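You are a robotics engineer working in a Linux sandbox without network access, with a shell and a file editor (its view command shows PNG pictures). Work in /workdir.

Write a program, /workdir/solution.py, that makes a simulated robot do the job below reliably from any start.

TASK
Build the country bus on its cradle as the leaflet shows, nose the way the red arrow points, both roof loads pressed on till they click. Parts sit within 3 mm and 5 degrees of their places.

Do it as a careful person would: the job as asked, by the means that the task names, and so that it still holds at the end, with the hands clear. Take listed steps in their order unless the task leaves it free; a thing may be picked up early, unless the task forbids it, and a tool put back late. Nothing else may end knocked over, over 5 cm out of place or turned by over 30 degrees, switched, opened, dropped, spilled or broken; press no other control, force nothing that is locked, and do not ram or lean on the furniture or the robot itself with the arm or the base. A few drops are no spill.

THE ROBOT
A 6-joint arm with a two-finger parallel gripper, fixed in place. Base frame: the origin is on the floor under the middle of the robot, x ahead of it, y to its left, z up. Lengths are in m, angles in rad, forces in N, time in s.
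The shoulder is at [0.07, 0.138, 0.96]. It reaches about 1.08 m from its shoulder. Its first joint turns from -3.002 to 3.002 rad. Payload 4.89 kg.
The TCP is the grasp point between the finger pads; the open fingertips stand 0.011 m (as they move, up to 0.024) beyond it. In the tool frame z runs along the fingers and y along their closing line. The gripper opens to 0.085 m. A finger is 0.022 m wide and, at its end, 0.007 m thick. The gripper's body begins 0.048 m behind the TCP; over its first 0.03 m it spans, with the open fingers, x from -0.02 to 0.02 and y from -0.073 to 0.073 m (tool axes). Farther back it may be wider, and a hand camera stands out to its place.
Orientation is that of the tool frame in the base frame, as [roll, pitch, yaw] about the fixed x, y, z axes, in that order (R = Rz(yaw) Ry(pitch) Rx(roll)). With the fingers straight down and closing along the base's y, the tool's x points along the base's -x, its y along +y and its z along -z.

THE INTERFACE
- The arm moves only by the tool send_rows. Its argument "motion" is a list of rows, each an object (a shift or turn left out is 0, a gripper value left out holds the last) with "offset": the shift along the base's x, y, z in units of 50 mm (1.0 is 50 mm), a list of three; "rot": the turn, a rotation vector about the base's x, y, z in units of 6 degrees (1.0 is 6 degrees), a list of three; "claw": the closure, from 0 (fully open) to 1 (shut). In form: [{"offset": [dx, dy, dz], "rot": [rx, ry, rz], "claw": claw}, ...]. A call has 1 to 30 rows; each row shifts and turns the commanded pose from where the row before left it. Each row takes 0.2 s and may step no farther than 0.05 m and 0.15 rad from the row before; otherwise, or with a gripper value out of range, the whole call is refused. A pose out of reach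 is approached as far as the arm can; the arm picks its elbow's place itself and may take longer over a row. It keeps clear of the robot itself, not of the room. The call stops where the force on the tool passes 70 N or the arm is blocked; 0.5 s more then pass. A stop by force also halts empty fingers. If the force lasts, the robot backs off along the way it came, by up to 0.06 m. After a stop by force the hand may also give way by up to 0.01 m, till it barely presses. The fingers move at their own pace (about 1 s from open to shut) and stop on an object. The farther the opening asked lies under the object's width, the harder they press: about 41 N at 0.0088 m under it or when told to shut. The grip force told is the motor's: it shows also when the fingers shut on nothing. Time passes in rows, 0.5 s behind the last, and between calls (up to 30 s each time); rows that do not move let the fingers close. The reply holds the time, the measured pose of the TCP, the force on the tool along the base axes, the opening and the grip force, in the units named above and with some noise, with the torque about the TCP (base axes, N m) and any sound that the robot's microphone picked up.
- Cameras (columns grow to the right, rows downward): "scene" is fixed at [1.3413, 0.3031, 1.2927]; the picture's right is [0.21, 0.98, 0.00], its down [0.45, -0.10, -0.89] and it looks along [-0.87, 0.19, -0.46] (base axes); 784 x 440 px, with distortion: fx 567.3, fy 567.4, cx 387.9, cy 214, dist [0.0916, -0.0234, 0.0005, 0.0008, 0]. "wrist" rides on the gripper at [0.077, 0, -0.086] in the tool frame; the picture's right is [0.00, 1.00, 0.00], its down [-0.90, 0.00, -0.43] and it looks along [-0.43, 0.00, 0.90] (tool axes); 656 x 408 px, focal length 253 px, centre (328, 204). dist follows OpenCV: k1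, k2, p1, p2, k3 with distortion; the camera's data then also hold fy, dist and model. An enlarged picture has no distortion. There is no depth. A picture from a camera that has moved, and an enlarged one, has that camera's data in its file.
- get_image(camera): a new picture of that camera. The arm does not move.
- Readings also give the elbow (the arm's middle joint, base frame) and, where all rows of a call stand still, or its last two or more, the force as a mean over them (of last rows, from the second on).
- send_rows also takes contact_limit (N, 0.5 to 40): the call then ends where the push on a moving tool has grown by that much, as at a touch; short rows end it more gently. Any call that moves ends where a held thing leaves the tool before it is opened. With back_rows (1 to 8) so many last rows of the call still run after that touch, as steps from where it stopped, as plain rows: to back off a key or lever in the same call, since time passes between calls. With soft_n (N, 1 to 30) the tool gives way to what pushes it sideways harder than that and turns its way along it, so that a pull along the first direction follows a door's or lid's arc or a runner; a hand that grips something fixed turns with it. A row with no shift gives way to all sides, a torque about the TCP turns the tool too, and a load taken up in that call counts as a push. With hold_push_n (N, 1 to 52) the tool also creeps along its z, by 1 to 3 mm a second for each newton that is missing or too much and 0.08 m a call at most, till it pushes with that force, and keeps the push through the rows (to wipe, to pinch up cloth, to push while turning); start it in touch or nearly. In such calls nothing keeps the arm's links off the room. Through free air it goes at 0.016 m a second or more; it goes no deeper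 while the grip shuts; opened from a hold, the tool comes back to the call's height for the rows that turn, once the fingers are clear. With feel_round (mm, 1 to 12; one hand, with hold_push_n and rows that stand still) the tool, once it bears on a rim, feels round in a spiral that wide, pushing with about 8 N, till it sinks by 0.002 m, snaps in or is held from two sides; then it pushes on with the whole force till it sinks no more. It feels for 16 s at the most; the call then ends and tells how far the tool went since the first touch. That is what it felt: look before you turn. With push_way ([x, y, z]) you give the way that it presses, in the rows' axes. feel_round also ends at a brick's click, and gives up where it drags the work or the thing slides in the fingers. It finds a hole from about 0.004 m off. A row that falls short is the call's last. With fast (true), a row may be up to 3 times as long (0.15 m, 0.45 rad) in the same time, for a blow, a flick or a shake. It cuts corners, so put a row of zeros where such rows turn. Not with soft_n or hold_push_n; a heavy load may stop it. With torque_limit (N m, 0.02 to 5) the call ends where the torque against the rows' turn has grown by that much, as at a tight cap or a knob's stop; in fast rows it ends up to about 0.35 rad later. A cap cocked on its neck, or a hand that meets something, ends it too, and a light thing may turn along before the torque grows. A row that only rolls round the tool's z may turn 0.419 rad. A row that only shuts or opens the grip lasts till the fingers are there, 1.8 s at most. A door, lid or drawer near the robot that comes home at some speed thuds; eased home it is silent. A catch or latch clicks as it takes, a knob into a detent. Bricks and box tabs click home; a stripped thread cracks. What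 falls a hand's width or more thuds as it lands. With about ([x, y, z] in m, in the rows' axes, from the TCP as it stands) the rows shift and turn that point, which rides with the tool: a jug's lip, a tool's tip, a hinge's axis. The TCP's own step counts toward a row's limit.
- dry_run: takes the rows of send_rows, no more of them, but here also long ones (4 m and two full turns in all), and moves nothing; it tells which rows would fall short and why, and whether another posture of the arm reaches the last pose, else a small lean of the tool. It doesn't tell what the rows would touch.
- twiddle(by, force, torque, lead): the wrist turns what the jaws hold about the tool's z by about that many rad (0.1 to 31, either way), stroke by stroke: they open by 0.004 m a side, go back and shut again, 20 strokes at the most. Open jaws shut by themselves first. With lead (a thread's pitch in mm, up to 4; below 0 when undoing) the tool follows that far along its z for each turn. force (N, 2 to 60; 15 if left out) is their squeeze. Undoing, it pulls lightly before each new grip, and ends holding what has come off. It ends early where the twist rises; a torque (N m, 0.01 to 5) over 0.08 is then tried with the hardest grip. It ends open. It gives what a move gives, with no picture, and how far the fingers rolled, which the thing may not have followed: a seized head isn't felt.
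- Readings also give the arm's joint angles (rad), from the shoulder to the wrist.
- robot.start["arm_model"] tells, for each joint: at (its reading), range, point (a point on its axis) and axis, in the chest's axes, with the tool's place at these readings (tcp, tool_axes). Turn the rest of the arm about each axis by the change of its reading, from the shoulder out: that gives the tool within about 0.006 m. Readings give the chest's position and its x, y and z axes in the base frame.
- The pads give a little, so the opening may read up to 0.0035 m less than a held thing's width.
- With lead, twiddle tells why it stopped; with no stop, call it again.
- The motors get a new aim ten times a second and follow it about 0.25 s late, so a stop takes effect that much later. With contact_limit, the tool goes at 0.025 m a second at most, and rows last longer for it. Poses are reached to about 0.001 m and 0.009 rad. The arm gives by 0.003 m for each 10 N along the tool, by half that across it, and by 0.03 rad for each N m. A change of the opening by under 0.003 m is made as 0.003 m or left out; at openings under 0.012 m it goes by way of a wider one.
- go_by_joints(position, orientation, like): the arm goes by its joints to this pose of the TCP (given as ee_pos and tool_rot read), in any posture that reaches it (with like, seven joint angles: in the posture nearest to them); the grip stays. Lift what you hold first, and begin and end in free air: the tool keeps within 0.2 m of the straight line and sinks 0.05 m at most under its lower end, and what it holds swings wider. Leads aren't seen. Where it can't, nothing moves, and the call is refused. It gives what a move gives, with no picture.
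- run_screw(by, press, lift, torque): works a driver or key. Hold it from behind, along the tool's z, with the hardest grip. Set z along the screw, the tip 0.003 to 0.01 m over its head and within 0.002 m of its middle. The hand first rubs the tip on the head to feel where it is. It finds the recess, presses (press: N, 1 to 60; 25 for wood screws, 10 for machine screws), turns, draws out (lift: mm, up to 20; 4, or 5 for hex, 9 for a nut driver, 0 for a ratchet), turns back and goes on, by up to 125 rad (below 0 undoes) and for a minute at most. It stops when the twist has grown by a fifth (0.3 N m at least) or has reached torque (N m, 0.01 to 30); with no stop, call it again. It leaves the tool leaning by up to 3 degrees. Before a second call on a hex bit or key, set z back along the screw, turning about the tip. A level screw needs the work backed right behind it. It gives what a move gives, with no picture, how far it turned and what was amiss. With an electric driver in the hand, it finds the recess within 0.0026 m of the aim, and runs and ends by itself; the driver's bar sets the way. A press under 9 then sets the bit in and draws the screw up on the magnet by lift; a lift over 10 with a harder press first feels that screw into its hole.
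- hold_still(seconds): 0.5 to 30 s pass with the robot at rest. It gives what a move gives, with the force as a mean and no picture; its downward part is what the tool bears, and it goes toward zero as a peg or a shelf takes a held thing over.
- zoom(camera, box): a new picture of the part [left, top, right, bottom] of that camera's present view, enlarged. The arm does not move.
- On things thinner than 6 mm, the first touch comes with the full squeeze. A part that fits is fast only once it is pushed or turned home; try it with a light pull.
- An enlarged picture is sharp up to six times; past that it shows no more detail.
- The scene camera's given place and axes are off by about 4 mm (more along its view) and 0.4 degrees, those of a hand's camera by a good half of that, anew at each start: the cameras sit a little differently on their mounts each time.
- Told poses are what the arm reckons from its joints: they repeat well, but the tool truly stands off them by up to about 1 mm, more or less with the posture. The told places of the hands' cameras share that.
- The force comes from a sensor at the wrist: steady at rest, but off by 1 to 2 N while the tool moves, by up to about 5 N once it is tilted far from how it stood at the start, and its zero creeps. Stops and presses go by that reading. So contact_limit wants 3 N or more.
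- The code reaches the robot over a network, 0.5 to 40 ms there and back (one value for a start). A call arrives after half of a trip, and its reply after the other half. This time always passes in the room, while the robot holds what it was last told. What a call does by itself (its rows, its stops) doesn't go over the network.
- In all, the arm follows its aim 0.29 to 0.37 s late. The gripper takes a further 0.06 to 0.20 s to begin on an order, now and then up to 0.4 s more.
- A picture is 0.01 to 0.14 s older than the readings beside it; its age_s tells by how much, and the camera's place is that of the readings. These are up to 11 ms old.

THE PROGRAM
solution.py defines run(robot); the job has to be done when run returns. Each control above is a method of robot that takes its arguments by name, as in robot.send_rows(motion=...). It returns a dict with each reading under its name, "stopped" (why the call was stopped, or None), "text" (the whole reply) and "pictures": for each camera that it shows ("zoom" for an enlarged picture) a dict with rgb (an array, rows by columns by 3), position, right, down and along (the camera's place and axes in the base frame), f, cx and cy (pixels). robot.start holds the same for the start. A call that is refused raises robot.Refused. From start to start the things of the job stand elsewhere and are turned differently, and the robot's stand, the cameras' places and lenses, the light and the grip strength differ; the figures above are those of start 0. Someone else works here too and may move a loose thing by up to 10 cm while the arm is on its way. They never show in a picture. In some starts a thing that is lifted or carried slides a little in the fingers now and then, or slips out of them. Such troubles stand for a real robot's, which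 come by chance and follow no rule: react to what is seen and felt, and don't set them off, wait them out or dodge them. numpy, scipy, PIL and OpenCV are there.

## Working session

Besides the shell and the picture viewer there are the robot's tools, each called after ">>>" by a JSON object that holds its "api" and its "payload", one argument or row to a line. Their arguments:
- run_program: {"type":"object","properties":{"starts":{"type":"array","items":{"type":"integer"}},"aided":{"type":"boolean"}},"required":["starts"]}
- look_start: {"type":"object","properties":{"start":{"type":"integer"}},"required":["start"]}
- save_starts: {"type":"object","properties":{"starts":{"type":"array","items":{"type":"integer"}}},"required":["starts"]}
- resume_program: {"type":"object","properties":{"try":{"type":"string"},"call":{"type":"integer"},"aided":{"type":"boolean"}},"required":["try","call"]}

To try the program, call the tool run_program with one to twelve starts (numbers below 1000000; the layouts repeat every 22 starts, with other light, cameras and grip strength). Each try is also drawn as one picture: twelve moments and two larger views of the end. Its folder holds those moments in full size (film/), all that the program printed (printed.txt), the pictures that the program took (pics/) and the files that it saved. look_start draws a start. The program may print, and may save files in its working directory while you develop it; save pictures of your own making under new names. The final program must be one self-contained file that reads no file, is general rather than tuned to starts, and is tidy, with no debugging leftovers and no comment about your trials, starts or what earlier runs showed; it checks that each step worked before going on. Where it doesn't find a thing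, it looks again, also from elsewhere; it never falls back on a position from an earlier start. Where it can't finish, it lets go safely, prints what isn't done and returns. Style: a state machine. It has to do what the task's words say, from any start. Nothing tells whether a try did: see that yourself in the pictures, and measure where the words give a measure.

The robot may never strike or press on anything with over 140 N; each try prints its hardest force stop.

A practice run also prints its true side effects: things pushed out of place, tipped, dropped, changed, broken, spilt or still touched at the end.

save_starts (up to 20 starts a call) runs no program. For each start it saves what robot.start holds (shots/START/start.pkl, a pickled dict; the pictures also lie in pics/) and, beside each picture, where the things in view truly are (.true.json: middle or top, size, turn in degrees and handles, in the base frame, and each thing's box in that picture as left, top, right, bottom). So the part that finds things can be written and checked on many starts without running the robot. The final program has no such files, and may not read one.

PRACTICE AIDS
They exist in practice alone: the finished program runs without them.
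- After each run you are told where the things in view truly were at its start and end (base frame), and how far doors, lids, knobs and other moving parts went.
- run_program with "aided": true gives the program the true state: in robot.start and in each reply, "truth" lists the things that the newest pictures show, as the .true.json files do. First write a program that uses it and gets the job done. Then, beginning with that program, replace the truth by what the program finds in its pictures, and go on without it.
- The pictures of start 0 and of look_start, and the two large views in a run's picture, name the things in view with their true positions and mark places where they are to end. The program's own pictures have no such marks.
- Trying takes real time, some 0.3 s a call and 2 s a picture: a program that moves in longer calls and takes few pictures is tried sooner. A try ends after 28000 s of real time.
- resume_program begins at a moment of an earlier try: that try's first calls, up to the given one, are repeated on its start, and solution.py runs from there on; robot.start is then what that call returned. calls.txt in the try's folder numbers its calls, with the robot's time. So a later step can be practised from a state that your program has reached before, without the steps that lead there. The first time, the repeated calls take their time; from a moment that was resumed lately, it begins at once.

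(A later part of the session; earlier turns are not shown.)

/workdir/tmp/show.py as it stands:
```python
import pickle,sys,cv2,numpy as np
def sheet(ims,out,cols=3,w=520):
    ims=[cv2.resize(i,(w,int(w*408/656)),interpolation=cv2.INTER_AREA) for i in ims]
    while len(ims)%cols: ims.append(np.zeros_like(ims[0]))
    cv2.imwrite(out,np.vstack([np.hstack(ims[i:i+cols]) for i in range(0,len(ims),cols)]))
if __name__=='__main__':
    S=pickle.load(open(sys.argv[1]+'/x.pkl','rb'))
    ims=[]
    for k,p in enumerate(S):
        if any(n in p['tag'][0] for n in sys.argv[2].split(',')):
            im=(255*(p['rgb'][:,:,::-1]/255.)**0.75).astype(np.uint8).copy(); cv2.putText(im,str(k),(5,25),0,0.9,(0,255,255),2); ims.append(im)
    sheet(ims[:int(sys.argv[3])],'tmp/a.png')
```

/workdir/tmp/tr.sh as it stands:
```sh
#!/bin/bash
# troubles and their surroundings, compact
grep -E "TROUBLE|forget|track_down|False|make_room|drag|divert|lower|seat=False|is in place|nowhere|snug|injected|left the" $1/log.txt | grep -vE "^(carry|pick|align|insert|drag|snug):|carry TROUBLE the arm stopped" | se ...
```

```bash
cd /workdir && cat src/80_job.py
```

```text
# ---------------------------------------------------------------- the leaflet

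@dataclass
class Step:
    """A part's seat in its support's frame (mm), and the way out of it to where the part is free (mm).

    A part that clicks is pressed on at once; one that creeps out of its seat is pushed home last of all.
    """
    kind: Kind
    support: Kind
    at: tuple
    standoff: np.ndarray
    clicks: bool = False
    creeps: bool = False
    clicked: bool = False
    body: Body = None
    tries: int = 0


def leaflet():
    return [Step(CHASSIS, CRADLE, (0, 0, 26), 9 * Z),
            Step(WHEEL_SET, CHASSIS, (-68, 0, 10), 44 * Z),
            Step(WHEEL_SET, CHASSIS, (85, 0, 10), 44 * Z),
            Step(BUMPER, CHASSIS, (115, 0, 11.2), 21 * X, creeps=True),
            Step(BONNET, CHASSIS, (87.4, 0, 30.8), 10 * Z),
            Step(BODY, CHASSIS, (-31, 0, 30.8), 10 * Z),
            Step(BENCH, BODY, (-42, 0, 9.4), 24 * Z),
            Step(BENCH, BODY, (0, 0, 9.4), 24 * Z),
            Step(BENCH, BODY, (42, 0, 9.4), 24 * Z),
            Step(TAIL_BOARD, BODY, (-79, 0, 9.4), 24 * Z),
            Step(WINDSCREEN, BODY, (79, 0, 9.4), 24 * Z),
            Step(SPARE_WHEEL, TAIL_BOARD, (-12, 0, 28.1), -21 * X),
            Step(ROOF, BODY, (0, 0, 72), 9 * Z),
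            Step(SACK, ROOF, (-40, 0, 11.5), 13 * Z, clicks=True),
            Step(CHURN, ROOF, (30, 0, 11.5), 13 * Z, clicks=True)]


# ---------------------------------------------------------------- the job

MOST_TRIES, MOST_TROUBLES = 20, 80
SQUEEZE, PLAY, TOUCH = 10 * MM, 0.5 * MM, 5.0


@dataclass
class Hold:
    """What is in the fingers and where it is to go. The pose and the way down at the grip are in the tool frame."""
    gripped: np.ndarray
    down: np.ndarray
    width: float
    goal: Stance
    target: np.ndarray
    to_seat: bool
    fumbles: int = 0

    def __post_init__(self):
        self.in_hand = self.gripped

    def slides(self, tool):
        """The ways in which the part may have slid: down as it was picked up, and down as it is held now."""
        first, last = tool[:3, :3] @ self.down, -way_out(tool)
        return [unit(first + last)] if first @ last > np.cos(12 * DEG) else [first, unit(first + last), last]

    def tool(self, shift=np.zeros(3)):
        """The tool's pose that has the part at its target, or that far off it."""
        return shifted(self.target, shift) @ inverse(self.in_hand)


class Job:
    """The state machine. Each state is a method that does one thing, checks it and returns the next state.

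        locate > survey > find > plan > pick > carry > align > insert > release > (press) > verify > find ...
        ... find > snug > review > finish

    A part that can't go to its seat in one grip is carried to the table, and find takes it up again.
    One that can't be gripped where it lies is freed by make_room or drag. Any trouble leads to recover.
    """

    def __init__(self, robot):
        self.robot, self.arm, self.steps = robot, Arm(robot), leaflet()
        self.world = self.eyes = self.step = self.body = self.leg = self.hold = None
        self.troubles, self.failures, self.shaken = [], [], False

    def run(self):
        state = self.locate
        while state:
            try:
                state = state()
            except (Trouble, self.robot.Refused) as trouble:
                print(f"{state.__name__}: {trouble}")
                self.troubles.append(state)
                state = self.recover if len(self.troubles) < MOST_TROUBLES else self.finish

    # -------- what the states share

    def undone(self):
        return [step for step in self.steps if step.body is None or step.body not in self.world.built]

    def support(self, step):
        return next(body for body in self.world.bodies if body.kind is step.support)

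    def seat(self, step):
        """The pose in which the leaflet has the step's part."""
        below = next((other for other in self.steps if other.kind is step.support), None)
        return (self.seat(below) if below else self.world.cradle.T) @ pose(np.array(step.at) * MM)

    def standoff(self, step):
        return self.world.cradle.T[:3, :3] @ step.standoff * MM

    def seated(self, step, T):
        distance, angle = apart(step.kind, T, self.seat(step))
        return distance < 5 * MM and angle < 12 * DEG if step.creeps else distance < 2.4 * MM and angle < 4 * DEG

    def holds(self):
        return self.hold is not None and self.arm.opening > max(self.hold.width - 0.7 * SQUEEZE, 1.5 * MM)

    def check_hold(self):
        if not self.holds():
            raise Trouble(f"the {self.body.kind.name} has left the fingers")

    def poise_fingertips(self, way):
        """Brings the closed fingertips before the body, to push it that way; returns the tool's pose at the touch."""
        arm, cloud = self.arm, self.body.cloud()
        front = cloud[cloud @ way < (cloud @ way).min() + 0.5 * MM]
        tool = fingertips_on(self.world.obstacles(self.body), arm.T, front.mean(0), way)
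        ready = shifted(tool, -15 * MM * way)
        over = hover(self.world.obstacles(), ready, Z, 0.0)
        arm.go(transit(self.world.obstacles(), arm.T, over, arm.opening), opening=0.0)
        arm.set_opening(0.0)
        if not arm.feel(ready, TOUCH):
            raise Trouble(f"the fingertips met something on their way to the {self.body.kind.name}")
        return tool

    def stops(self, grips, on_edge=False):
        """Stances on free parts of the table, where the body can be left and taken anew."""
        kind, world, stops = self.body.kind, self.world, []
        for rank, spot in enumerate(world.free_spots(self.body, 2 if on_edge else 3)):
            obstacles = world.obstacles(self.body).near(np.r_[spot, 0])
            plan_view = cKDTree(obstacles.points[:, :2])
            for T in resting_poses(kind, spot, world.table, 30 * DEG):
                footprint = apply(T, kind.model.cloud[::5])[:, :2]
                if plan_view.query(footprint)[0].min() < 6 * MM or world.within_table(footprint).min() < -40 * MM:
                    continue
                rest = Stance(grips, T, obstacles, 5 * MM * Z, 0.2 * rank + kind.wobble(T))
                stops.append(rest)
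                for brink, fall in brinks(kind, T) if on_edge else ():
                    cost = rest.cost + kind.wobble(T) + 1.5 + fall / (15 * MM)
                    stops.append(Stance(grips, brink, obstacles, 5 * MM * Z, cost, rest))
        return [stop for stop in stops if np.isfinite(stop.best.min())]

    # -------- getting to know the table

    def locate(self):
        """Finds the cradle, which gives the table's height and the middle of the work."""
        self.world = World(self.arm.chain)
        self.eyes = Eyes(self.arm, self.world)
        self.world.cradle = self.eyes.locate_cradle()
        if self.world.cradle is None:
            print("The cradle is nowhere to be seen.")
            return self.finish
        self.world.add(self.world.cradle)
        self.eyes.calibrate(0.46)
        return self.survey

    def survey(self):
        """Maps the table from high up; after that the arm may come down among the things."""
        self.eyes.survey()
        self.world.headroom = 0.0
        for kind in [RACK] + KIT:
            self.eyes.follow_hunches(kind)
        self.eyes.calibrate(0.24)
        self.world.built.append(self.world.cradle)
        self.world.seats = [Body(step.kind, self.seat(step)) for step in self.steps]
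        return self.find

    # -------- one part

    def find(self):
        """Picks the leaflet's next step and takes a close look at a part for it."""
        world = self.world
        for kind in list(world.lost):
            self.eyes.track_down(kind, everywhere=self.shaken)
        if self.shaken:
            return self.review
        if not self.undone():
            return self.snug
        self.step = step = self.undone()[0]
        step.tries += 1
        if step.tries > MOST_TRIES:
            return self.finish
        if world.lacks(step.kind):
            self.eyes.track_down(step.kind, everywhere=True)
        loose = [body for body in world.loose() if body.kind is step.kind]
        if not loose:
            print(f"The {step.kind.name} is nowhere to be seen.")
            return self.finish
        self.body = min(loose, key=lambda body: norm(body.middle() - self.seat(step)[:3, 3]))
        if not self.eyes.confirm(self.body):
            return self.find
        for body in self.eyes.missed():
            if body is not self.body:
                self.eyes.confirm(body)
        if self.seated(step, self.body.T):
            return self.press if step.clicks and not step.clicked else self.accept
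        return self.plan

    def plan(self):
        """Chooses a grip that serves all the way to the seat, or else the first leg of a way by the table."""
        body, seat, standoff = self.body, self.seat(self.step), self.standoff(self.step)
        grips, obstacles = Grips.of(body.kind), self.world.obstacles(body)
        off = body.middle() - apply(seat, body.model.centre)
        half_in = norm(np.cross(off, unit(standoff))) < 4 * MM and norm(off) < norm(standoff)
        lift = standoff - off if half_in else np.zeros(3)
        start = Stance(grips, body.T, obstacles.near(body.middle()), lift).shun(self.failures)
        goal = Stance(grips, seat, obstacles.near(seat[:3, 3]), standoff).shun(self.failures)
        cost, self.leg = best_route(grips, start, [], goal)
        for on_edge, bearable in ((False, REGRASP_COST + 2), (True, 3 * REGRASP_COST + 2)):
            if cost > bearable:
                cost, self.leg = best_route(grips, start, self.stops(grips, on_edge), goal)
        return self.pick if self.leg else self.make_room

    def make_room(self):
        """Plans to move a loose part that hems in the wanted one to a free spot."""
        wanted, tree = self.body, cKDTree(self.body.cloud())
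        gaps = {body: tree.query(body.cloud())[0].min() for body in self.world.loose() if body is not wanted}
        for self.body in sorted(gaps, key=gaps.get):
            if gaps[self.body] < 40 * MM and self.eyes.inspect(self.body):
                grips = Grips.of(self.body.kind)
                start = Stance(grips, self.body.T, self.world.obstacles(self.body).near(self.body.middle()))
                for stop in sorted(self.stops(grips), key=lambda s: s.cost + (s.best + start.best + grips.costs).min())[:8]:
                    self.leg = best_route(grips, start, [], stop)[1]
                    if self.leg:
                        return self.pick
        self.body = wanted
        return self.drag

    def drag(self):
        """Draws the part a little way into the open, with the closed fingertips on its top."""
        arm, body, obstacles = self.arm, self.body, self.world.obstacles(self.body)
        tool = self.poise_fingertips(-Z)
        shift = way_into_the_open(obstacles, tool, body.cloud(), 40 * MM)
        if arm.feel(shifted(tool, -10 * MM * Z), TOUCH, 2.5 * MM):
            raise Trouble(f"the fingertips did not meet the {body.kind.name}")
        start = arm.T
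        arm.follow([shifted(start, -1.5 * MM * Z), shifted(start, shift - 1.5 * MM * Z)], 5 * MM, contact_limit=4 * TOUCH)
        body.T = shifted(body.T, (arm.T - start)[:3, 3] * [1, 1, 0])
        arm.go([shifted(arm.T, 30 * MM * Z)], pace=0.012)
        return self.find

    def pick(self):
        """Goes over the part, makes sure that it still lies there, and grips it."""
        arm, world, body = self.arm, self.world, self.body
        start, grip, goal = self.leg
        (tool, opening), width, planned = start.tool(grip), start.grips.widths[grip], body.T
        over = hover(world.obstacles(), tool, way_out(tool), opening)
        arm.go(transit(world.obstacles(), arm.T, over, max(opening, arm.opening)), opening=opening)
        picture = arm.enlarge(arm.picture(), body.cloud(), 12 * MM)
        now = Body(body.kind, planned)
        fit([picture], {now: ON_LEVEL}, others=world.others(body), reach=2 * MM)
        distance, angle = apart(body.kind, now.T, planned)
        if distance > 3 * MM or angle > 5 * DEG or quality([picture], now, world.others(body), True) < 0.5 * body.quality:
            raise Trouble(f"the {body.kind.name} is not where it was")
        body.T, tool = now.T, now.T @ inverse(planned) @ tool
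        if not arm.feel(tool, TOUCH) and norm(arm.T[:3, 3] - tool[:3, 3]) > 2 * MM:
            raise Trouble(f"the fingers met something on their way to the {body.kind.name}")
        arm.set_opening(width - SQUEEZE)
        if not max(width - 4 * MM, 2 * MM) < arm.opening < width + 2.5 * MM:
            arm.set_opening(opening)
            raise Trouble(f"the fingers did not close on the {body.kind.name}")
        gripped, down = inverse(arm.T) @ body.T, -way_out(arm.T) @ arm.T[:3, :3]
        to_seat = body.kind is self.step.kind and self.seated(self.step, goal.T)
        self.hold = Hold(gripped, down, width, goal, goal.tool(grip)[0] @ gripped, to_seat)
        self.step.clicked = False
        arm.go([shifted(arm.T, start.standoff if start.standoff.any() else 12 * MM * Z)], pace=5 * MM)
        return self.carry

    def carry(self):
        """Takes the part to a pose just clear of its goal."""
        arm, hold, obstacles = self.arm, self.hold, self.world.obstacles(self.body)
        self.check_hold()
        load, standoff = Solid(apply(hold.in_hand, self.body.model.corners), ""), hold.goal.standoff
        over = hover(obstacles, hold.tool(standoff + 6 * MM * unit(standoff)), Z, hold.width, load)
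        arm.go(transit(obstacles, arm.T, over, hold.width, load), pace=0.03)
        return self.align

    def align(self):
        """Measures the part in the hand against its goal, and lines it up at the standoff."""
        arm, body, hold = self.arm, self.body, self.hold
        for attempt in range(6):
            self.check_hold()
            body.T = arm.T @ hold.in_hand
            built = self.eyes.measure_held(body, arm.T @ hold.gripped, hold.slides(arm.T))
            if body.quality < DOUBTFUL:
                raise Trouble(f"the {body.kind.name} does not show in the fingers")
            hold.in_hand, hold.target = inverse(arm.T) @ body.T, body.kind.twin_near(hold.goal.T, body.T)
            support = self.support(self.step)
            if hold.to_seat and support in built:
                drift = (apply(built[support] @ inverse(support.T), hold.target[:3, 3]) - hold.target[:3, 3]) * [1, 1, 0]
                hold.target = shifted(hold.target, unit(drift) * max(0.0, norm(drift) - PLAY))
            if not arm.chain.reaches(hold.tool()) or hold.goal.obstacles.gap(hold.tool(), hold.width) < -MM:
                return self.divert
            ready = hold.tool(hold.goal.standoff)
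            distance, angle = apart(body.kind, shifted(hold.target, hold.goal.standoff), body.T)
            along = (ready - arm.T)[:3, 3] @ unit(hold.goal.standoff)
            slack = max(1.0, attempt / 2)
            if abs(along) < 3 * MM and distance < np.hypot(slack * MM, along) and angle < slack * 1.2 * DEG:
                return self.insert
            above = shifted(ready, Z * max(0.0, arm.T[2, 3] - ready[2, 3]))
            aside = angle > 5 * DEG or norm((ready - arm.T)[:2, 3]) > 8 * MM
            if not arm.feel(above if aside else ready, TOUCH):
                if self.holds() and not (hold.to_seat or aside):
                    return self.release
                raise Trouble(f"the {body.kind.name} was held up on its way down")
        raise Trouble(f"the {body.kind.name} can't be lined up")

    def insert(self):
        """Moves the part home by feel, and lets go only where it has come to its depth."""
        arm, body, hold = self.arm, self.body, self.hold
        out = unit(hold.goal.standoff)
        arm.clicked()
        for limit, enough in ((TOUCH, 2 * MM if self.step.clicks else 1.2 * MM), (2 * TOUCH, 4 * MM)):
            arm.feel(hold.tool(-out * (2 * MM if out[2] > 0.5 else 0.8 * MM)), limit, 2.5 * MM)
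            body.T = arm.T @ hold.in_hand
            if not (self.holds() and hold.to_seat) or (body.T - hold.target)[:3, 3] @ out < enough:
                return self.release
        self.shaken = True
        arm.follow([hold.tool(hold.goal.standoff)], 5 * MM)
        raise Trouble(f"the {body.kind.name} does not go in")

    def release(self):
        """Opens the fingers as far as there is room and takes the hand clear."""
        arm, hold, obstacles = self.arm, self.hold, self.world.obstacles(self.body)
        openings = openings_for(hold.width)
        opening = next((o for o in openings if obstacles.gap(arm.T, o) > 0.5 * MM), openings[-1])
        self.hold, way = None, way_out(arm.T)
        arm.set_opening(opening)
        arm.go([hover(self.world.obstacles(), shifted(arm.T, 30 * MM * way), way, opening)], pace=0.012)
        if hold.goal.sequel is not hold.goal:
            self.body.T = hold.goal.sequel.T
        self.step.clicked = hold.to_seat and arm.clicked()
        return self.verify if hold.to_seat else self.find

    def verify(self):
        """Looks whether the part sits in its seat; one that doesn't is taken as loose again."""
        self.eyes.measure(self.body)
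        if self.body.quality < DOUBTFUL or not self.seated(self.step, self.body.T):
            return self.find
        return self.press if self.step.clicks and not self.step.clicked else self.accept

    def press(self):
        """Pushes a roof load down with the closed fingertips, harder each time, till it clicks."""
        arm, step, tool = self.arm, self.step, self.poise_fingertips(-Z)
        arm.clicked()
        for limit in (15, 28, 40):
            arm.feel(shifted(tool, -25 * MM * Z), limit, 2.5 * MM)
            step.clicked = arm.clicked()
            if step.clicked:
                break
        else:
            arm.send([{}] * 15, hold_push_n=52)
            step.clicked = arm.clicked()
        arm.go([shifted(tool, 30 * MM * Z)], pace=0.012)
        if not step.clicked:
            raise Trouble(f"the {self.body.kind.name} has not clicked")
        return self.verify

    def accept(self):
        """Counts the part as built."""
        self.step.body, self.body.T = self.body, self.seat(self.step)
        self.world.built.append(self.body)
        self.failures.clear()
        print(f"The {self.body.kind.name} is in place.")
        return self.find

    # -------- trouble, and the end

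    def recover(self):
        """Gets the hand clear and goes on from what it holds."""
        arm, hold = self.arm, self.hold
        if not self.world.built:
            return self.locate
        if self.holds():
            hold.fumbles += 1
            arm.follow([shifted(arm.T, 15 * MM * Z)], 5 * MM)
            return self.carry if hold.fumbles < 3 else self.divert if hold.fumbles < 6 else self.lower
        self.hold = None
        if hold is not None:
            self.body.T = arm.T @ hold.in_hand
            self.world.forget(self.body)
            self.shaken |= cKDTree(self.world.cradle.cloud()[:, :2]).query(self.body.middle()[:2])[0] < self.body.model.radius
        elif self.troubles[-1] == self.pick:
            start, grip, _ = self.leg
            self.failures.append(start.tool(grip)[0])
        arm.follow([shifted(arm.T, 40 * MM * way_out(arm.T))], 0.01)
        return self.find

    def divert(self):
        """Chooses a place on the table for a part that can't go to its goal as it is held."""
        hold = self.hold
        self.failures.append(hold.tool())
        stops = self.stops(Grips.as_held(self.body.kind, hold.in_hand, hold.width))
        stop = min(stops, key=lambda stop: stop.settle(0) + stop.cost, default=None)
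        if stop is None or np.isinf(stop.best[0]):
            return self.lower
        hold.goal, hold.target, hold.to_seat = stop, stop.tool(0)[0] @ hold.in_hand, False
        hold.fumbles += 1
        return self.carry if hold.fumbles < 8 else self.lower

    def lower(self):
        """As a last resort, lets the part down as it is held, over a free spot, till it touches."""
        arm, hold, world = self.arm, self.hold, self.world
        load = Solid(apply(hold.in_hand, self.body.model.corners), "")
        for spot in world.free_spots(self.body, 3):
            with contextlib.suppress(NoWay):
                low = pose(np.r_[spot, world.table], arm.T[:3, :3])
                over = hover(world.obstacles(self.body), low, Z, hold.width, load)
                arm.follow(transit(world.obstacles(self.body), arm.T, over, hold.width, load), 0.03)
                break
        arm.feel(shifted(arm.T, Z * (world.table - arm.T[2, 3])), TOUCH)
        self.body.T, hold.to_seat = arm.T @ hold.in_hand, False
        hold.goal = hold.goal.sequel
        return self.release

    def snug(self):
        """Pushes what may have crept out of its seat home again, lightly, with the closed fingertips."""
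        arm = self.arm
        for step in self.steps:
            if step.creeps and self.troubles.count(self.snug) < 3:
                self.body, way = step.body, -unit(self.standoff(step))
                tool = self.poise_fingertips(way)
                touched = not arm.feel(shifted(tool, 7 * MM * way), 4.0 + 3 * self.troubles.count(self.snug), 1.5 * MM)
                proud, back = (tool - arm.T)[:3, 3] @ way, shifted(tool, -15 * MM * way)
                arm.go([back, hover(self.world.obstacles(), back, Z, 0.0)], pace=0.012)
                if not touched or proud > 2.5 * MM:
                    raise Trouble(f"the {step.kind.name} does not feel home")
        return self.review

    def review(self):
        """Looks the bus over. A part that looks amiss is taken as loose again if a close look agrees."""
        world, steps, self.shaken = self.world, {step.body: step for step in self.steps}, False
        for body, sight in self.eyes.look_over_bus():
            step = steps[body]
            if sight.quality > DOUBTFUL + 0.05 and self.seated(step, sight.T):
                continue
            found = self.eyes.inspect(body)
            if found and not self.seated(step, body.T):
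                world.built.remove(body)
            elif not found and sight.quality < DOUBTFUL - 0.05:
                world.forget(body)
            else:
                body.T = self.seat(step)
        return self.find if self.undone() else self.finish

    def finish(self):
        """Lets go of anything that is still held, takes the hand clear and tells how the job stands."""
        with contextlib.suppress(Trouble, self.robot.Refused):
            if self.holds():
                self.lower()()
            self.arm.follow([shifted(self.arm.T, 60 * MM * Z)])
        undone = [step.kind.name for step in self.undone()]
        print("Not done: " + ", ".join(undone) if undone else "The bus is built.")


def run(robot):
    Job(robot).run()
```

```bash
cd /workdir && cat src/60_world.py src/40_arm.py; cat tmp/dev.py; cat tmp/ed.py
```

```text
# ---------------------------------------------------------------- what is known of the table

WORK_AREA = np.array([0.58, 0.40])


class World:
    """The table, the bodies that have been recognised on it, and the clutter that has not."""

    def __init__(self, chain):
        self.chain, self.cradle, self.bodies = chain, None, []
        self.relief, self.ground = np.zeros((0, 3)), np.zeros((0, 3))
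        self.headroom, self._clutter = 0.29, None
        self.built, self.lost, self.seats = [], {}, []

    @property
    def table(self):
        return self.cradle.T[2, 3]

    def add(self, body):
        self.bodies.append(body)
        self.account_for(body.cloud())

    def forget(self, body):
        """Drops a body that is not where it was, and notes where to begin looking for it."""
        self.bodies.remove(body)
        self.lost[body.kind] = body.middle()
        if body in self.built:
            self.built.remove(body)

    def loose(self):
        return [body for body in self.bodies if body.kind in KIT and body not in self.built]

    def lacks(self, kind):
        return sum(body.kind is kind for body in self.bodies) < kind.count

    def others(self, body):
        return [other for other in self.bodies if other is not body]

    def open_seats(self, kind):
        """Bodies of the kind as they would stand in those of its seats that are not yet filled."""
        seats = [Body(kind, seat.T) for seat in self.seats if seat.kind is kind]
        return [seat for seat in seats if not any(seat.cuts(body) for body in self.built if body.kind is kind)]

    def account_for(self, cloud):
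        """Notes that a known thing has stood there, so that its place is table and not clutter."""
        self.ground = np.vstack([self.ground, cloud[::7]])
        self._clutter = None

    def add_relief(self, points):
        local = apply(inverse(self.cradle.T), points)
        self.relief = np.vstack([self.relief, points[(local[:, 2] > 12 * MM) & (np.abs(local[:, :2]) < 0.8).all(1)]])
        self._clutter = None

    def clutter(self):
        """Columns of points under the relief that no known thing accounts for."""
        if self._clutter is None:
            strange = cKDTree(self.ground[:, :2]).query(self.relief[:, :2], distance_upper_bound=0.02)[0] > 18 * MM
            local = apply(inverse(self.cradle.T), self.relief[strange])
            self._clutter = apply(self.cradle.T, columns(local))
        return self._clutter

    def tall_clutter(self):
        """A search tree of the clutter that stands higher than any part."""
        clutter = self.clutter()
        tops = cKDTree(clutter[clutter[:, 2] > self.table + 80 * MM, :2])
        return cKDTree(clutter[tops.query(clutter[:, :2])[0] < MM])

    def obstacles(self, without=None):
        """All but the given body. What has been built is measured well and gets a small margin."""
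        clouds = [(body.cloud(), 1.0 * MM if body in self.built else 2 * MM) for body in self.others(without)]
        clouds.append((self.clutter(), 5 * MM))
        return Obstacles(self.chain, self.table + self.headroom, np.vstack([cloud for cloud, _ in clouds]),
                         np.concatenate([np.full(len(cloud), margin) for cloud, margin in clouds]))

    def in_work_area(self, place):
        return (np.abs(apply(inverse(self.cradle.T), place)[:2]) < WORK_AREA).all()

    def levels(self, place, eye, without=None):
        """The heights of the table and of the upward faces on which a thing seen at that place may lie."""
        heights = [self.table]
        for body in self.others(without):
            skin = apply(body.T, body.model.skin[body.model.skin_normals @ body.T[2, :3] > 0.95])
            aside = [np.linalg.norm(np.cross(skin + 15 * MM * Z - place, way), axis=1) for way in (Z, unit(eye - place))]
            near = skin[np.minimum(*aside) < 15 * MM, 2]
            for height in np.sort(near):
                if np.sum(np.abs(near - height) < MM) > 5 and np.abs(np.array(heights) - height).min() > 4 * MM:
                    heights.append(height)
        return heights

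    def within_table(self, places):
        """How far the places lie inside the part of the table on which things have been seen."""
        outline = ConvexHull(self.ground[:, :2]).equations
        return -(places[:, :2] @ outline[:, :2].T + outline[:, 2]).max(1)

    def free_spots(self, body, count):
        """The roomiest places on the table that are in easy reach."""
        low, high, radius = self.ground.min(0), self.ground.max(0), body.model.radius
        spots = np.array(list(itertools.product(np.arange(low[0], high[0], 0.015), np.arange(low[1], high[1], 0.015))))
        within_table = self.within_table(spots)
        room = cKDTree(self.obstacles(body).points[:, :2]).query(spots)[0]
        away = np.linalg.norm(spots - self.chain.base[:2], axis=1)
        merit = (np.minimum(room - radius, 0.09) + 0.3 * np.minimum(within_table - radius, 0.02)
                 - 0.5 * np.maximum(np.abs(away - EASY_REACH) - 0.1, 0) - 0.05 * np.linalg.norm(spots - body.middle()[:2], axis=1))
        merit[(room < min(radius, 35 * MM)) | (within_table < min(radius, 35 * MM) / 2)] = -np.inf
        chosen = []
        while len(chosen) < count and np.isfinite(merit.max()):
            chosen.append(spots[np.argmax(merit)])
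            merit[np.linalg.norm(spots - chosen[-1], axis=1) < 0.08] = -np.inf
        return chosen


def columns(points):
    """Fills the space under the points. A tall thing is taken to be as tall all along its length."""
    cell, half = 8 * MM, 101
    top, index = np.zeros((2 * half, 2 * half), np.float32), np.floor(points[:, :2] / cell).astype(int) + half
    voxels, counts = np.unique(np.c_[index, np.round(points[:, 2] / cell)].astype(int), axis=0, return_counts=True)
    np.maximum.at(top, tuple(voxels[counts >= 4, :2].T), voxels[counts >= 4, 2] * cell)
    labels, _ = ndimage.label(ndimage.binary_dilation(top > 0))
    area, tallest = np.bincount(labels[top > 0], minlength=labels.max() + 1), np.zeros(labels.max() + 1)
    np.maximum.at(tallest, labels, top)
    top[(area < np.where(tallest < 30 * MM, 16, 6))[labels]] = 0
    top = ndimage.grey_closing(top, 5)
    labels, count = ndimage.label(ndimage.binary_dilation(top > 0.09, iterations=2))
    everywhere = np.argwhere(top >= 0)
    for label in range(1, count + 1):
        cells = np.argwhere((labels == label) & (top > 0.09))
        if len(cells) > 60:
            axes = np.linalg.svd(cells - cells.mean(0), full_matrices=False)[2].T
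            along, across = (cells @ axes).T
            u, v = (everywhere @ axes).T
            covered = (u > along.min() - 1) & (u < along.max() + 1) & (v > across.min()) & (v < across.max())
            profile = [top[tuple(cells[np.abs(across - place) < 1].T)].max(initial=0) for place in v[covered]]
            np.maximum.at(top, tuple(everywhere[covered].T), profile)
    cells = np.argwhere(top > 0)
    heights = top[tuple(cells.T)]
    return np.vstack([np.c_[(cells + 0.5 - half) * cell, heights - drop][heights > drop] for drop in np.arange(0, 0.4, 0.025)])


# ---------------------------------------------------------------- the arm

DOWN = np.diag([-1.0, 1.0, -1.0])
JOINT_CAP = 25 * MM
ROW_SHIFT, ROW_TURN, MOST_ROWS = 50 * MM, 6 * DEG, 30


class Trouble(Exception):
    """A step did not go as it should; the job may try it again."""


class NoWay(Trouble):
    """There is no clear way to a pose, or the arm does not reach it; nothing has been touched."""


class Chain:
    """The arm's kinematics in its elbow-up posture, from the model in the first readings."""

    def __init__(self, start):
        model, chest = start["arm_model"], pose(start["chest position"], np.array(start["chest axes"]).T)
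        real = [k for k, axis in enumerate(model["axis"]) if any(axis)]
        points = apply(chest, np.array(model["point"])[real])
        axes = np.array(model["axis"])[real] @ chest[:3, :3].T
        tool = pose(apply(chest, np.array(model["tcp"])), chest[:3, :3] @ np.array(model["tool_axes"]).T)
        wrist = points[4] + axes[4] * ((points[5] - points[4]) @ axes[4])
        self.base, self.ranges = points[0], np.array(model["range"])[real]
        self.side, self.elbow_side = (wrist - self.base) @ axes[1], (points[2] - self.base) @ axes[1]
        self.upper, self.fore = (norm(np.cross(points[k + 1] - points[k], axes[1])) for k in (1, 2))
        self.wrist, self.flange = norm(wrist - points[4]), (tool[:3, 3] - wrist) @ tool[:3, 2]

    def solve(self, T):
        """For tool poses: the joint angles, their least distance from trouble, and the links' ends."""
        x, z = T[..., :3, 0], T[..., :3, 2]
        wrist = T[..., :3, 3] - self.flange * z
        away = np.maximum(np.linalg.norm((wrist - self.base)[..., :2], axis=-1), self.side)
        swing = np.arctan2(wrist[..., 1] - self.base[1], wrist[..., 0] - self.base[0]) - np.arcsin(self.side / away)
        out = np.stack([np.cos(swing), np.sin(swing), 0 * swing], -1)
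        side = np.cross(Z, out)
        link = unit(np.cross(z, side))
        knuckle = wrist - self.wrist * link
        ahead, above = ((knuckle - self.base) * out).sum(-1), (knuckle - self.base)[..., 2]
        cosine = (ahead ** 2 + above ** 2 - self.upper ** 2 - self.fore ** 2) / (2 * self.upper * self.fore)
        bend = np.arccos(np.clip(cosine, -1, 1))
        lean = np.arctan2(ahead, above) - np.arctan2(self.fore * np.sin(bend), self.upper + self.fore * np.cos(bend))
        joints = np.stack([swing, lean, bend, lean + bend + np.arctan2(link[..., 2], (link * out).sum(-1)),
                           np.arccos(np.clip((z * side).sum(-1), -1, 1)),
                           np.arctan2((np.cross(x, link) * z).sum(-1), -(link * x).sum(-1))], -1)
        slack = np.minimum(joints - self.ranges[:, 0], self.ranges[:, 1] - joints).min(-1)
        slack = np.minimum.reduce([slack, bend - 0.15, np.sin(joints[..., 4]) - 0.35, 4 * (away - 2 * self.side)])
        elbow = self.base + self.upper * (np.sin(lean)[..., None] * out + np.cos(lean)[..., None] * Z)
        fore_end = knuckle + (self.elbow_side - self.side) * side
        links = np.stack([elbow + self.elbow_side * side, fore_end, fore_end - JOINT_CAP * side, knuckle,
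                          knuckle - JOINT_CAP * link, wrist, wrist - JOINT_CAP * z, wrist + 0.07 * z], -2)
        return joints, slack, links

    def reaches(self, T):
        return self.solve(T)[1] > 0.04

    def arc(self, A, B):
        """Poses from A to B round the robot's base, turning the way that the last joint allows."""
        def polar(T):
            at, tilt = T[:3, 3] - self.base, align(-Z, T[:3, 2])
            R = tilt.T @ T[:3, :3] @ DOWN
            return np.r_[np.hypot(*at[:2]), np.arctan2(at[1], at[0]), at[2], np.arctan2(R[1, 0], R[0, 0]), rotvec(tilt)]

        def cartesian(v):
            at = self.base + [v[0] * np.cos(v[1]), v[0] * np.sin(v[1]), v[2]]
            return pose(at, turn(v[4:]) @ turn(Z * v[3]) @ DOWN)

        start, change = polar(A), polar(B) - polar(A)
        turned = np.diff(self.solve(np.array([A, B]))[0], axis=0)[0]
        change[3] += 2 * np.pi * np.round((turned[0] - turned[5] - change[3]) / (2 * np.pi))
        count = int(max(norm(change[:3]) / 0.03, norm(change[3:]) / 0.12)) + 1
        return [cartesian(start + change * (k + 1) / count) for k in range(count)]


def rows_through(start, path, pace, most_turn=0.13):
    """Rows that lead from the start through the path's poses, each at most pace long."""
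    rows = []
    for here, there in zip([start] + list(path), path):
        delta = difference(there, here)
        count = int(max(norm(delta[:3]) / pace, norm(delta[3:]) / most_turn) - 1e-6) + 1
        row = {"offset": (delta[:3] / count / ROW_SHIFT).tolist()}
        if norm(delta[3:]) > 1e-5:
            row["rot"] = (delta[3:] / count / ROW_TURN).tolist()
        rows += [row] * count
    return rows


class Arm:
    """The robot's controls, with the readings of the latest reply."""

    def __init__(self, robot):
        self.robot, self.chain = robot, Chain(robot.start)
        self.mount, self.heard = np.eye(4), ""
        self.read(robot.start)

    def read(self, reply):
        self.T = pose(reply["ee_pos"], Rotation.from_euler("xyz", reply["tool_rot"]).as_matrix())
        self.opening = reply["grip_width"]
        self.stopped = reply["stopped"]
        self.heard += " " + str(reply.get("heard", ""))

    def send(self, rows, **options):
        """Runs the rows; tells whether they all ran."""
        aim = self.T[:3, 3]
        for first in range(0, len(rows), MOST_ROWS):
            batch = rows[first:first + MOST_ROWS]
            aim = aim + ROW_SHIFT * np.sum([row.get("offset", [0, 0, 0]) for row in batch], 0)
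            self.read(self.robot.send_rows(motion=batch, **options))
            if self.stopped or norm(self.T[:3, 3] - aim) > 15 * MM:
                return False
        return True

    def follow(self, path, pace=0.045, opening=None, **options):
        """Moves through the poses and comes to rest; tells whether nothing stopped it."""
        rows = rows_through(self.T, path, pace) + [{}, {}]
        if opening is not None:
            rows[0] = dict(rows[0], claw=self.claw(opening))
        return self.send(rows, **options)

    def go(self, path, **options):
        """Like follow, for a path that has to be free and in reach."""
        self.follow(path, **options)
        if self.stopped:
            raise Trouble(f"the arm stopped: {self.stopped}")
        if norm(difference(path[-1], self.T) * [1, 1, 1, 0.1, 0.1, 0.1]) > 5 * MM:
            raise NoWay("the arm fell short")

    def feel(self, T, limit, pace=5 * MM):
        """Moves slowly to the pose; tells whether it got there without touching anything."""
        return self.follow([T], pace, contact_limit=limit)

    def clicked(self):
        """Whether a click has been heard since this was last asked."""
        heard, self.heard = self.heard, ""
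        return "snap" in heard or "click" in heard

    @staticmethod
    def claw(opening):
        return float(np.clip(1 - opening / FULL_OPENING, 0, 1))

    def set_opening(self, opening):
        self.send([{"claw": self.claw(opening)}, {}])

    def scene_picture(self):
        return Picture(self.robot.get_image(camera="scene")["pictures"]["scene"], Shot())

    def picture(self):
        shot = Shot(self.mount, [Body(HandShape.at(self.opening), self.T)])
        return Picture(self.robot.get_image(camera="wrist")["pictures"]["wrist"], shot)

    def enlarge(self, wide, points, margin):
        """The part of the hand's present picture that has the points in it, with a margin (m)."""
        pixels, depth = wide.project(points)
        pixels = pixels.clip(0, wide.size)
        span = np.ptp(pixels, axis=0) + 2 * margin * wide.f / np.median(depth)
        size = wide.size * np.clip((span / wide.size).max(), 1 / 6, 1)
        corner = np.clip((pixels.min(0) + pixels.max(0) - size) / 2, 0, wide.size - size)
        box = np.r_[corner, corner + size]
        picture = Picture(self.robot.zoom(camera="wrist", box=box.tolist())["pictures"]["zoom"], wide.shot)
        left, top, right, bottom = np.round(box).astype(int)
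        picture.grey = wide.grey * picture.rgb.mean((0, 1)) / np.maximum(wide.rgb[top:bottom, left:right].mean((0, 1)), 1)
        return picture
# ---- dev only: tracing
import time as _t, os as _os, pickle as _pk, builtins as _bi
_np=np.set_printoptions(precision=2,suppress=True,linewidth=200)
_S={'t':0,'n':0,'job':None,'pics':[],'drop':False}; _INJECT=0.35; _rng=np.random.default_rng()
_F=[]
def print(*a,**k):
    if not _F: _F.append(open('log.txt','w'))
    _bi.print(*a,file=_F[0],flush=True)
    if str(a[0]).startswith(('Not done','The bus is')): _bi.print(*a)
def _overlay(pic,bodies,others,name):
    im=(255*(pic.rgb[:,:,::-1]/255.)**0.75).astype(np.uint8).copy()
    for b in bodies:
        m=Match(pic,b,others,MM)
        if not m.count: continue
        for u,f in zip(pic.project(m.points)[0]-0.5,m.found()): cv2.circle(im,tuple(int(round(a*8)) for a in u),8,(0,255,0) if f>0.4 else (0,0,255),-1,cv2.LINE_AA,3)
    _os.makedirs('ov',exist_ok=True); cv2.imwrite(f'ov/{_S["n"]:04d}_{name}.jpg'.replace(' ','_'),im[::-1,::-1])
def _log(*a): print(f'[{_S["t"]:6.1f} #{_S["n"]}]',*a)
def _state_of(j):
    w=j.world; B=w.bodies
    return dict(n=_S['n'],T=j.arm.T,opening=j.arm.opening,mount=j.arm.mount.copy(),bodies=[(b.kind.name,b.T.copy(),b.quality) for b in B],built=[B.index(b) for b in w.built],
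        body=B.index(j.body) if j.body in B else None,step=j.steps.index(j.step) if False else [s is j.step for s in j.steps],steps=[B.index(s.body) if s.body in B else None for s in j.steps],ground=w.ground.astype(np.float32),failures=list(j.failures))
def _dump(name,**d):
    _os.makedirs('snap',exist_ok=True); _pk.dump(d,open(f'snap/{name}.pkl'.replace(' ','_'),'wb'))
class _Spy:
    def __init__(s,r): s.r=r; s.start=r.start; s.Refused=r.Refused; s.claw=0.
    def __getattr__(s,k):
        def f(**kw):
            drop=k=='send_rows' and _S['drop'] and len(kw['motion'])>7
            if drop:
                i=int(_rng.integers(3,len(kw['motion'])-2)); m=[dict(r) for r in kw['motion'][:i+2]]; m[i]['claw']=max(0.,s.claw-0.3); kw=dict(kw,motion=m); _S['drop']=False
            elif k=='send_rows':
                for r in kw['motion']: s.claw=r.get('claw',s.claw)
            rep=getattr(s.r,k)(**kw); _S['n']+=1
            if drop: rep=dict(s.r.send_rows(motion=[{'claw':s.claw},{}]),stopped='injected: the held thing left the tool'); _S['n']+=1
            _S['t']=rep.get('time_s',_S['t'])
            if k in('get_image','zoom'):
                p=rep['pictures']['zoom' if k=='zoom' else kw['camera']]; _S['pics'].append((k,kw,dict(p,rgb=cv2.imencode('.jpg',np.asarray(p['rgb']),[1,97])[1]))); del _S['pics'][:-12]
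            if k=='send_rows':
                snd=[l for l in rep['text'].split('\n') if any(w in l.lower() for w in ('sound','click','thud','heard','short'))]
                if rep['stopped'] or snd: _log('   stop:',str(rep['stopped']).replace('the force on the tool changed by as much as was asked','touch').replace('stopped in ','').split(';')[0][:90],kw.get('contact_limit'),'F',np.array(rep['ft_force']),'w',rep['grip_width'],snd or '')
            return rep
        return f
def _wrap(cls,name,after,before=None):
    old=getattr(cls,name)
    def new(self,*a,**k):
        c=_t.process_time()
        if before: before(self,*a,**k)
        try: r=old(self,*a,**k)
        except Trouble as e:
            _log(name,'TROUBLE',e); raise
        after(self,r,_t.process_time()-c,*a,**k); return r
    new.__name__=name; setattr(cls,name,new)
def _d(A,B,F=None):
    d=difference(A,B); R=(B if F is None else F)[:3,:3]; return np.r_[d[:3]@R/MM,d[3:]@R/DEG]
def _state(name):
    def after(j,r,c,*a,**k):
        x=''
        if name=='plan':
            _dump(f'{_S["n"]:04d}_plan',**_state_of(j))
            if j.leg:
                a_,g,c_=j.leg; Ta,oa=a_.tool(g); Tc,oc=c_.tool(g)
                x=f'w{a_.grips.widths[g]*1e3:.0f} c{a_.grips.costs[g]:.1f}+{a_.best[g]:.1f}+{c_.best[g]:.1f} lean {np.arccos(-Ta[2,2].clip(-1,1))/DEG:.0f}>{np.arccos(-Tc[2,2].clip(-1,1))/DEG:.0f} open {oa*1e3:.0f} seat={j.seated(j.step,c_.T)}'+(' tip' if c_.sequel is not c_ else '')
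        if name=='pick' and j.hold is not None:
            x=f'opening {j.arm.opening*1e3:.1f} of {j.hold.width*1e3:.1f}'; _S['ih']=j.hold.in_hand
            _S['drop']=j.step.tries==1 and _rng.random()<_INJECT
        if name=='carry': _S['drop']=False
        if name=='snug': x=str(_S.get('felt'))
        if name=='insert': x=f'{_d(j.body.T,j.hold.target,j.world.cradle.T)}'
        if name=='verify': x=f'{_d(j.body.kind.twin_near(j.body.T,j.seat(j.step)),j.seat(j.step))} q {j.body.quality:.2f}'; _overlay(_S['pic'],[j.body],j.world.bodies,'ver_'+j.body.kind.name)
        if name=='survey':
            x=' '.join(f'{b.kind.name}:{b.quality:.2f}' for b in j.world.bodies)+f' lacks {[k.name for k in KIT if j.world.lacks(k)]}'; _dump('relief',relief=j.world.relief.astype(np.float32),start={k:v for k,v in j.robot.start.items() if k!='pictures'})
        if name not in('align','carry','release','find') or (r.__name__ not in('insert','align','verify','plan')): _log(name,j.step.kind.name if j.step else '','->',r.__name__ if r else None,f'cpu {c:.1f}',x)
        _S['job']=j
    return after
for _n in 'locate survey find plan pick carry align insert release press verify recover review finish divert make_room lower drag snug'.split():
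    if hasattr(Job,_n): _wrap(Job,_n,_state(_n))
_wrap(Eyes,'calibrate',lambda e,r,c,d:_log('  mount',_d(e.arm.mount,np.eye(4)),'cradle',e.world.cradle.T[:3,3]*1e3,round(rotvec(e.world.cradle.T)[2]/DEG,2)))
_ez=Arm.enlarge
def _enl(self,*a):
    _S['pic']=_ez(self,*a); return _S['pic']
Arm.enlarge=_enl
def _pre(e,b,*a,**k):
    _S['pics']=[]; _S['pre']=dict(_state_of(_S['job']),kind=b.kind.name,bT=b.T.copy())
def _insp(e,r,c,b,*a,**k):
    _log('  inspect',b.kind.name,r,f'q {b.quality:.2f}',b.middle()*1e3,'up',b.T[2,:3],f'cpu {c:.1f}')
    _overlay(_S['pic'],[b],e.world.bodies,'insp_'+b.kind.name)
_wrap(Eyes,'inspect',_insp)
def _meas(e,r,c,b,*a,**k):
    _log('  held',f'q {b.quality:.2f}',_d(inverse(e.arm.T)@b.T,_S['ih'],np.eye(4)),'slip',_S['pic'].shot.slip[:3]*1e3,f'cpu {c:.1f}')
    _overlay(_S['pic'],[b]+e.world.built,e.world.bodies,'held_'+b.kind.name)
    _dump(f'{_S["n"]:04d}_held',pics=_S['pics'],ih=_S['ih'],**_S['pre'])
_wrap(Eyes,'measure_held',_meas,_pre)
def _rev(e,r,c):
    for b,s in r: _log('  review',b.kind.name,_d(b.kind.twin_near(s.T,b.T),b.T),f'q {s.quality:.2f}')
    _overlay(_S['pic'],[s for b,s in r],[],'review')
_wrap(Eyes,'look_over_bus',_rev)
_wrap(World,'forget',lambda w,r,c,b:_log('  forget',b.kind.name,b.middle()*1e3))
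_wrap(Eyes,'track_down',lambda e,r,c,k,everywhere:_log('  track_down',k.name,everywhere,'lacks',e.world.lacks(k),f'cpu {c:.1f}'))
_of=Arm.feel
def _feel(self,T,limit,pace=5*MM):
    r=_of(self,T,limit,pace); _S['felt']=(r,(T-self.T)[:3,3]*1e3); return r
Arm.feel=_feel
def run(robot):
    Job(_Spy(robot)).run()
def sub(f,a,b):
    f='/workdir/src/'+[x for x in __import__('os').listdir('/workdir/src') if x.startswith(str(f))][0]
    s=open(f).read(); assert s.count(a)==1,(f,a,s.count(a))
    open(f,'w').write(s.replace(a,b))
def between(f,a,z,b):
    f='/workdir/src/'+[x for x in __import__('os').listdir('/workdir/src') if x.startswith(str(f))][0]
    s=open(f).read(); assert s.count(a)==1,(f,a,s.count(a)); i=s.index(a); j=s.index(z,i+len(a)) if z else len(s)
    open(f,'w').write(s[:i]+b+s[j:])
```

```bash
cd /workdir && ls runs | tail -12; bash tmp/tr.sh runs/019_start125 60; cat tmp/pl.py; cat tmp/lib.py
```

```text
018_start114
018_start115
018_start116
018_start117
019_start118
019_start119
019_start120
019_start121
019_start122
019_start123
019_start124
019_start125
  OK chassis
  OK wheel set
  OK wheel set
  OK bumper
[ 266.0 #220] stop: injected: DROP
[ 266.0 #220] forget bonnet [453.81 531.86 846.41]
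[ 274.7 #227] track_down bonnet True lacks False 
  OK bonnet
  OK body
  OK bench
[ 414.7 #315] stop: injected: DROP
[ 414.7 #315] forget bench [482.9 316.9 873.08]
[ 418.9 #319] track_down bench False lacks False 
[ 424.5 #322] plan bench -> make_room 
[ 424.5 #322] make_room bench -> drag 
[ 444.6 #328] drag bench -> find 
  OK bench
[ 486.3 #355] plan bench -> pick w46 c0.8+1.4+1.6 lean 40>50
  OK bench
  OK tail board
  OK windscreen
  OK spare wheel
[ 672.2 #467] stop: injected: DROP
[ 672.2 #467] forget roof [348.7 574.23 935.99]
[ 690.4 #478] inspect roof False q 0.49 [317.43 593.33 837.6
[ 706.9 #484] inspect roof False q 0.42 [346.94 707.81 756.4
[ 730.9 #494] inspect roof False q 0.22 [289.88 580.68 859.1
[ 755.5 #503] track_down roof True lacks False 
[ 788.0 #521] plan roof -> pick w58 c0.1+0.7+1.7 lean 35>55 
[ 826.8 #534] align TROUBLE the roof does not show in the fi
[ 835.0 #541] align TROUBLE the roof does not show in the fi
[ 843.2 #548] align TROUBLE the roof does not show in the fi
[ 846.3 #549] recover roof -> divert 
[ 846.3 #549] divert roof -> carry 
  OK roof
  OK sack
  OK churn
[ 976.2 #624] find churn -> snug 
[ 989.8 #629] snug churn -> review (False, array([-5.72, -0.
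exec(open('/workdir/tmp/lib.py').read())
KN={k.name:k for k in KIT+[CRADLE,RACK]}
class _R:
    Refused=KeyError
def job_of(f):
    d=pickle.load(open(f,'rb')); r=pickle.load(open(os.path.dirname(f)+'/relief.pkl','rb'))
    rb=_R(); rb.start=r['start']; j=Job(rb); w=j.world=World(j.arm.chain); j.eyes=Eyes(j.arm,w)
    w.bodies=[Body(KN[n],T) for n,T,q in d['bodies']]; w.built=[w.bodies[i] for i in d['built']]; w.cradle=w.bodies[0]
    w.relief=r['relief'].astype(float); w.ground=d['ground'].astype(float); w.headroom=0
    j.arm.T,j.arm.opening=d['T'],d['opening']; j.failures=d['failures']
    for s,i in zip(j.steps,d['steps']): s.body=None if i is None else w.bodies[i]
    j.step=j.steps[d['step'].index(True)]; j.body=w.bodies[d['body']]
    return j
def topview(j,extra=(),name='tmp/a.png',S=900):
    w=j.world; im=np.full((int(1.25*S),int(1.5*S),3),255,np.uint8)
    px=lambda p:(int((p[0]+0.35)*S),int((1.1-p[1])*S))
    for p in w.clutter(): cv2.circle(im,px(p),2,(200,200,200) if p[2]<w.table+.08 else (90,90,90),-1)
    for b in w.bodies:
        for p in b.cloud()[::3]: cv2.circle(im,px(p),1,(0,0,255) if b is j.body else (0,150,0) if b in w.built else (200,100,0),-1)
    cv2.circle(im,px(w.chain.base),8,(0,0,0),2)
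    for p in extra: cv2.circle(im,px(p),6,(255,0,255),2)
    cv2.imwrite(name,im[:int(1.15*S)])
def rd(f,shot): return Picture(dict(json.load(open(f)),rgb=cv2.imread(f[:-4]+'png')[:,:,::-1]),shot)
def num(f): return int(os.path.basename(f).split('_')[0])
def zoom_of(run,n,mount,opening=.02):
    ws=sorted([g for g in glob.glob(run+'/pics/*_wrist.json') if num(g)<=n],key=num)[-1]
    w=rd(ws,Shot(mount)); w.shot.hand=[Body(HandShape.at(opening),w.told@inverse(LENS))]
    p=rd(glob.glob(f'{run}/pics/{n:03d}_zoom.json')[0],w.shot); c=[w.project(p.camera()[:3,3]+p.rays(x))[0] for x in (np.zeros(2),p.size)]
    l,t,r,b=np.round(np.r_[c[0],c[1]]).astype(int).clip(0)
    p.grey=w.grey*p.rgb.mean((0,1))/w.rgb[t:b,l:r].mean((0,1)); return w,p
def overlay(pic,bodies,others=(),flip=True):
    im=(255*(pic.rgb[:,:,::-1]/255.)**0.75).astype(np.uint8).copy()
    for b in bodies:
        m=Match(pic,b,others,MM)
        if not m.count: continue
        for u,f in zip(pic.project(m.points)[0]-0.5,m.found()): cv2.circle(im,tuple(int(round(a*8)) for a in u),9,(0,255,0) if f>0.4 else (0,0,255),-1,cv2.LINE_AA,3)
    return im[::-1,::-1].copy() if flip else im
from show import sheet
import glob,sys,os,pickle,json,time
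os.chdir('/workdir'); sys.path.insert(0,'/workdir/tmp')
for _f in sorted(glob.glob('/workdir/src/[0-9]*.py')): exec(compile(open(_f).read(),_f,'exec'))
np.set_printoptions(precision=3,suppress=True,linewidth=200)
NAMES={'bus chassis':CHASSIS,'wheel set':WHEEL_SET,'bus bumper':BUMPER,'bus bonnet':BONNET,'bus body':BODY,'bus bench':BENCH,'windscreen panel':WINDSCREEN,'tail board':TAIL_BOARD,'spare wheel':SPARE_WHEEL,'bus roof':ROOF,'toy milk churn':CHURN,'toy coffee sack':SACK}
```

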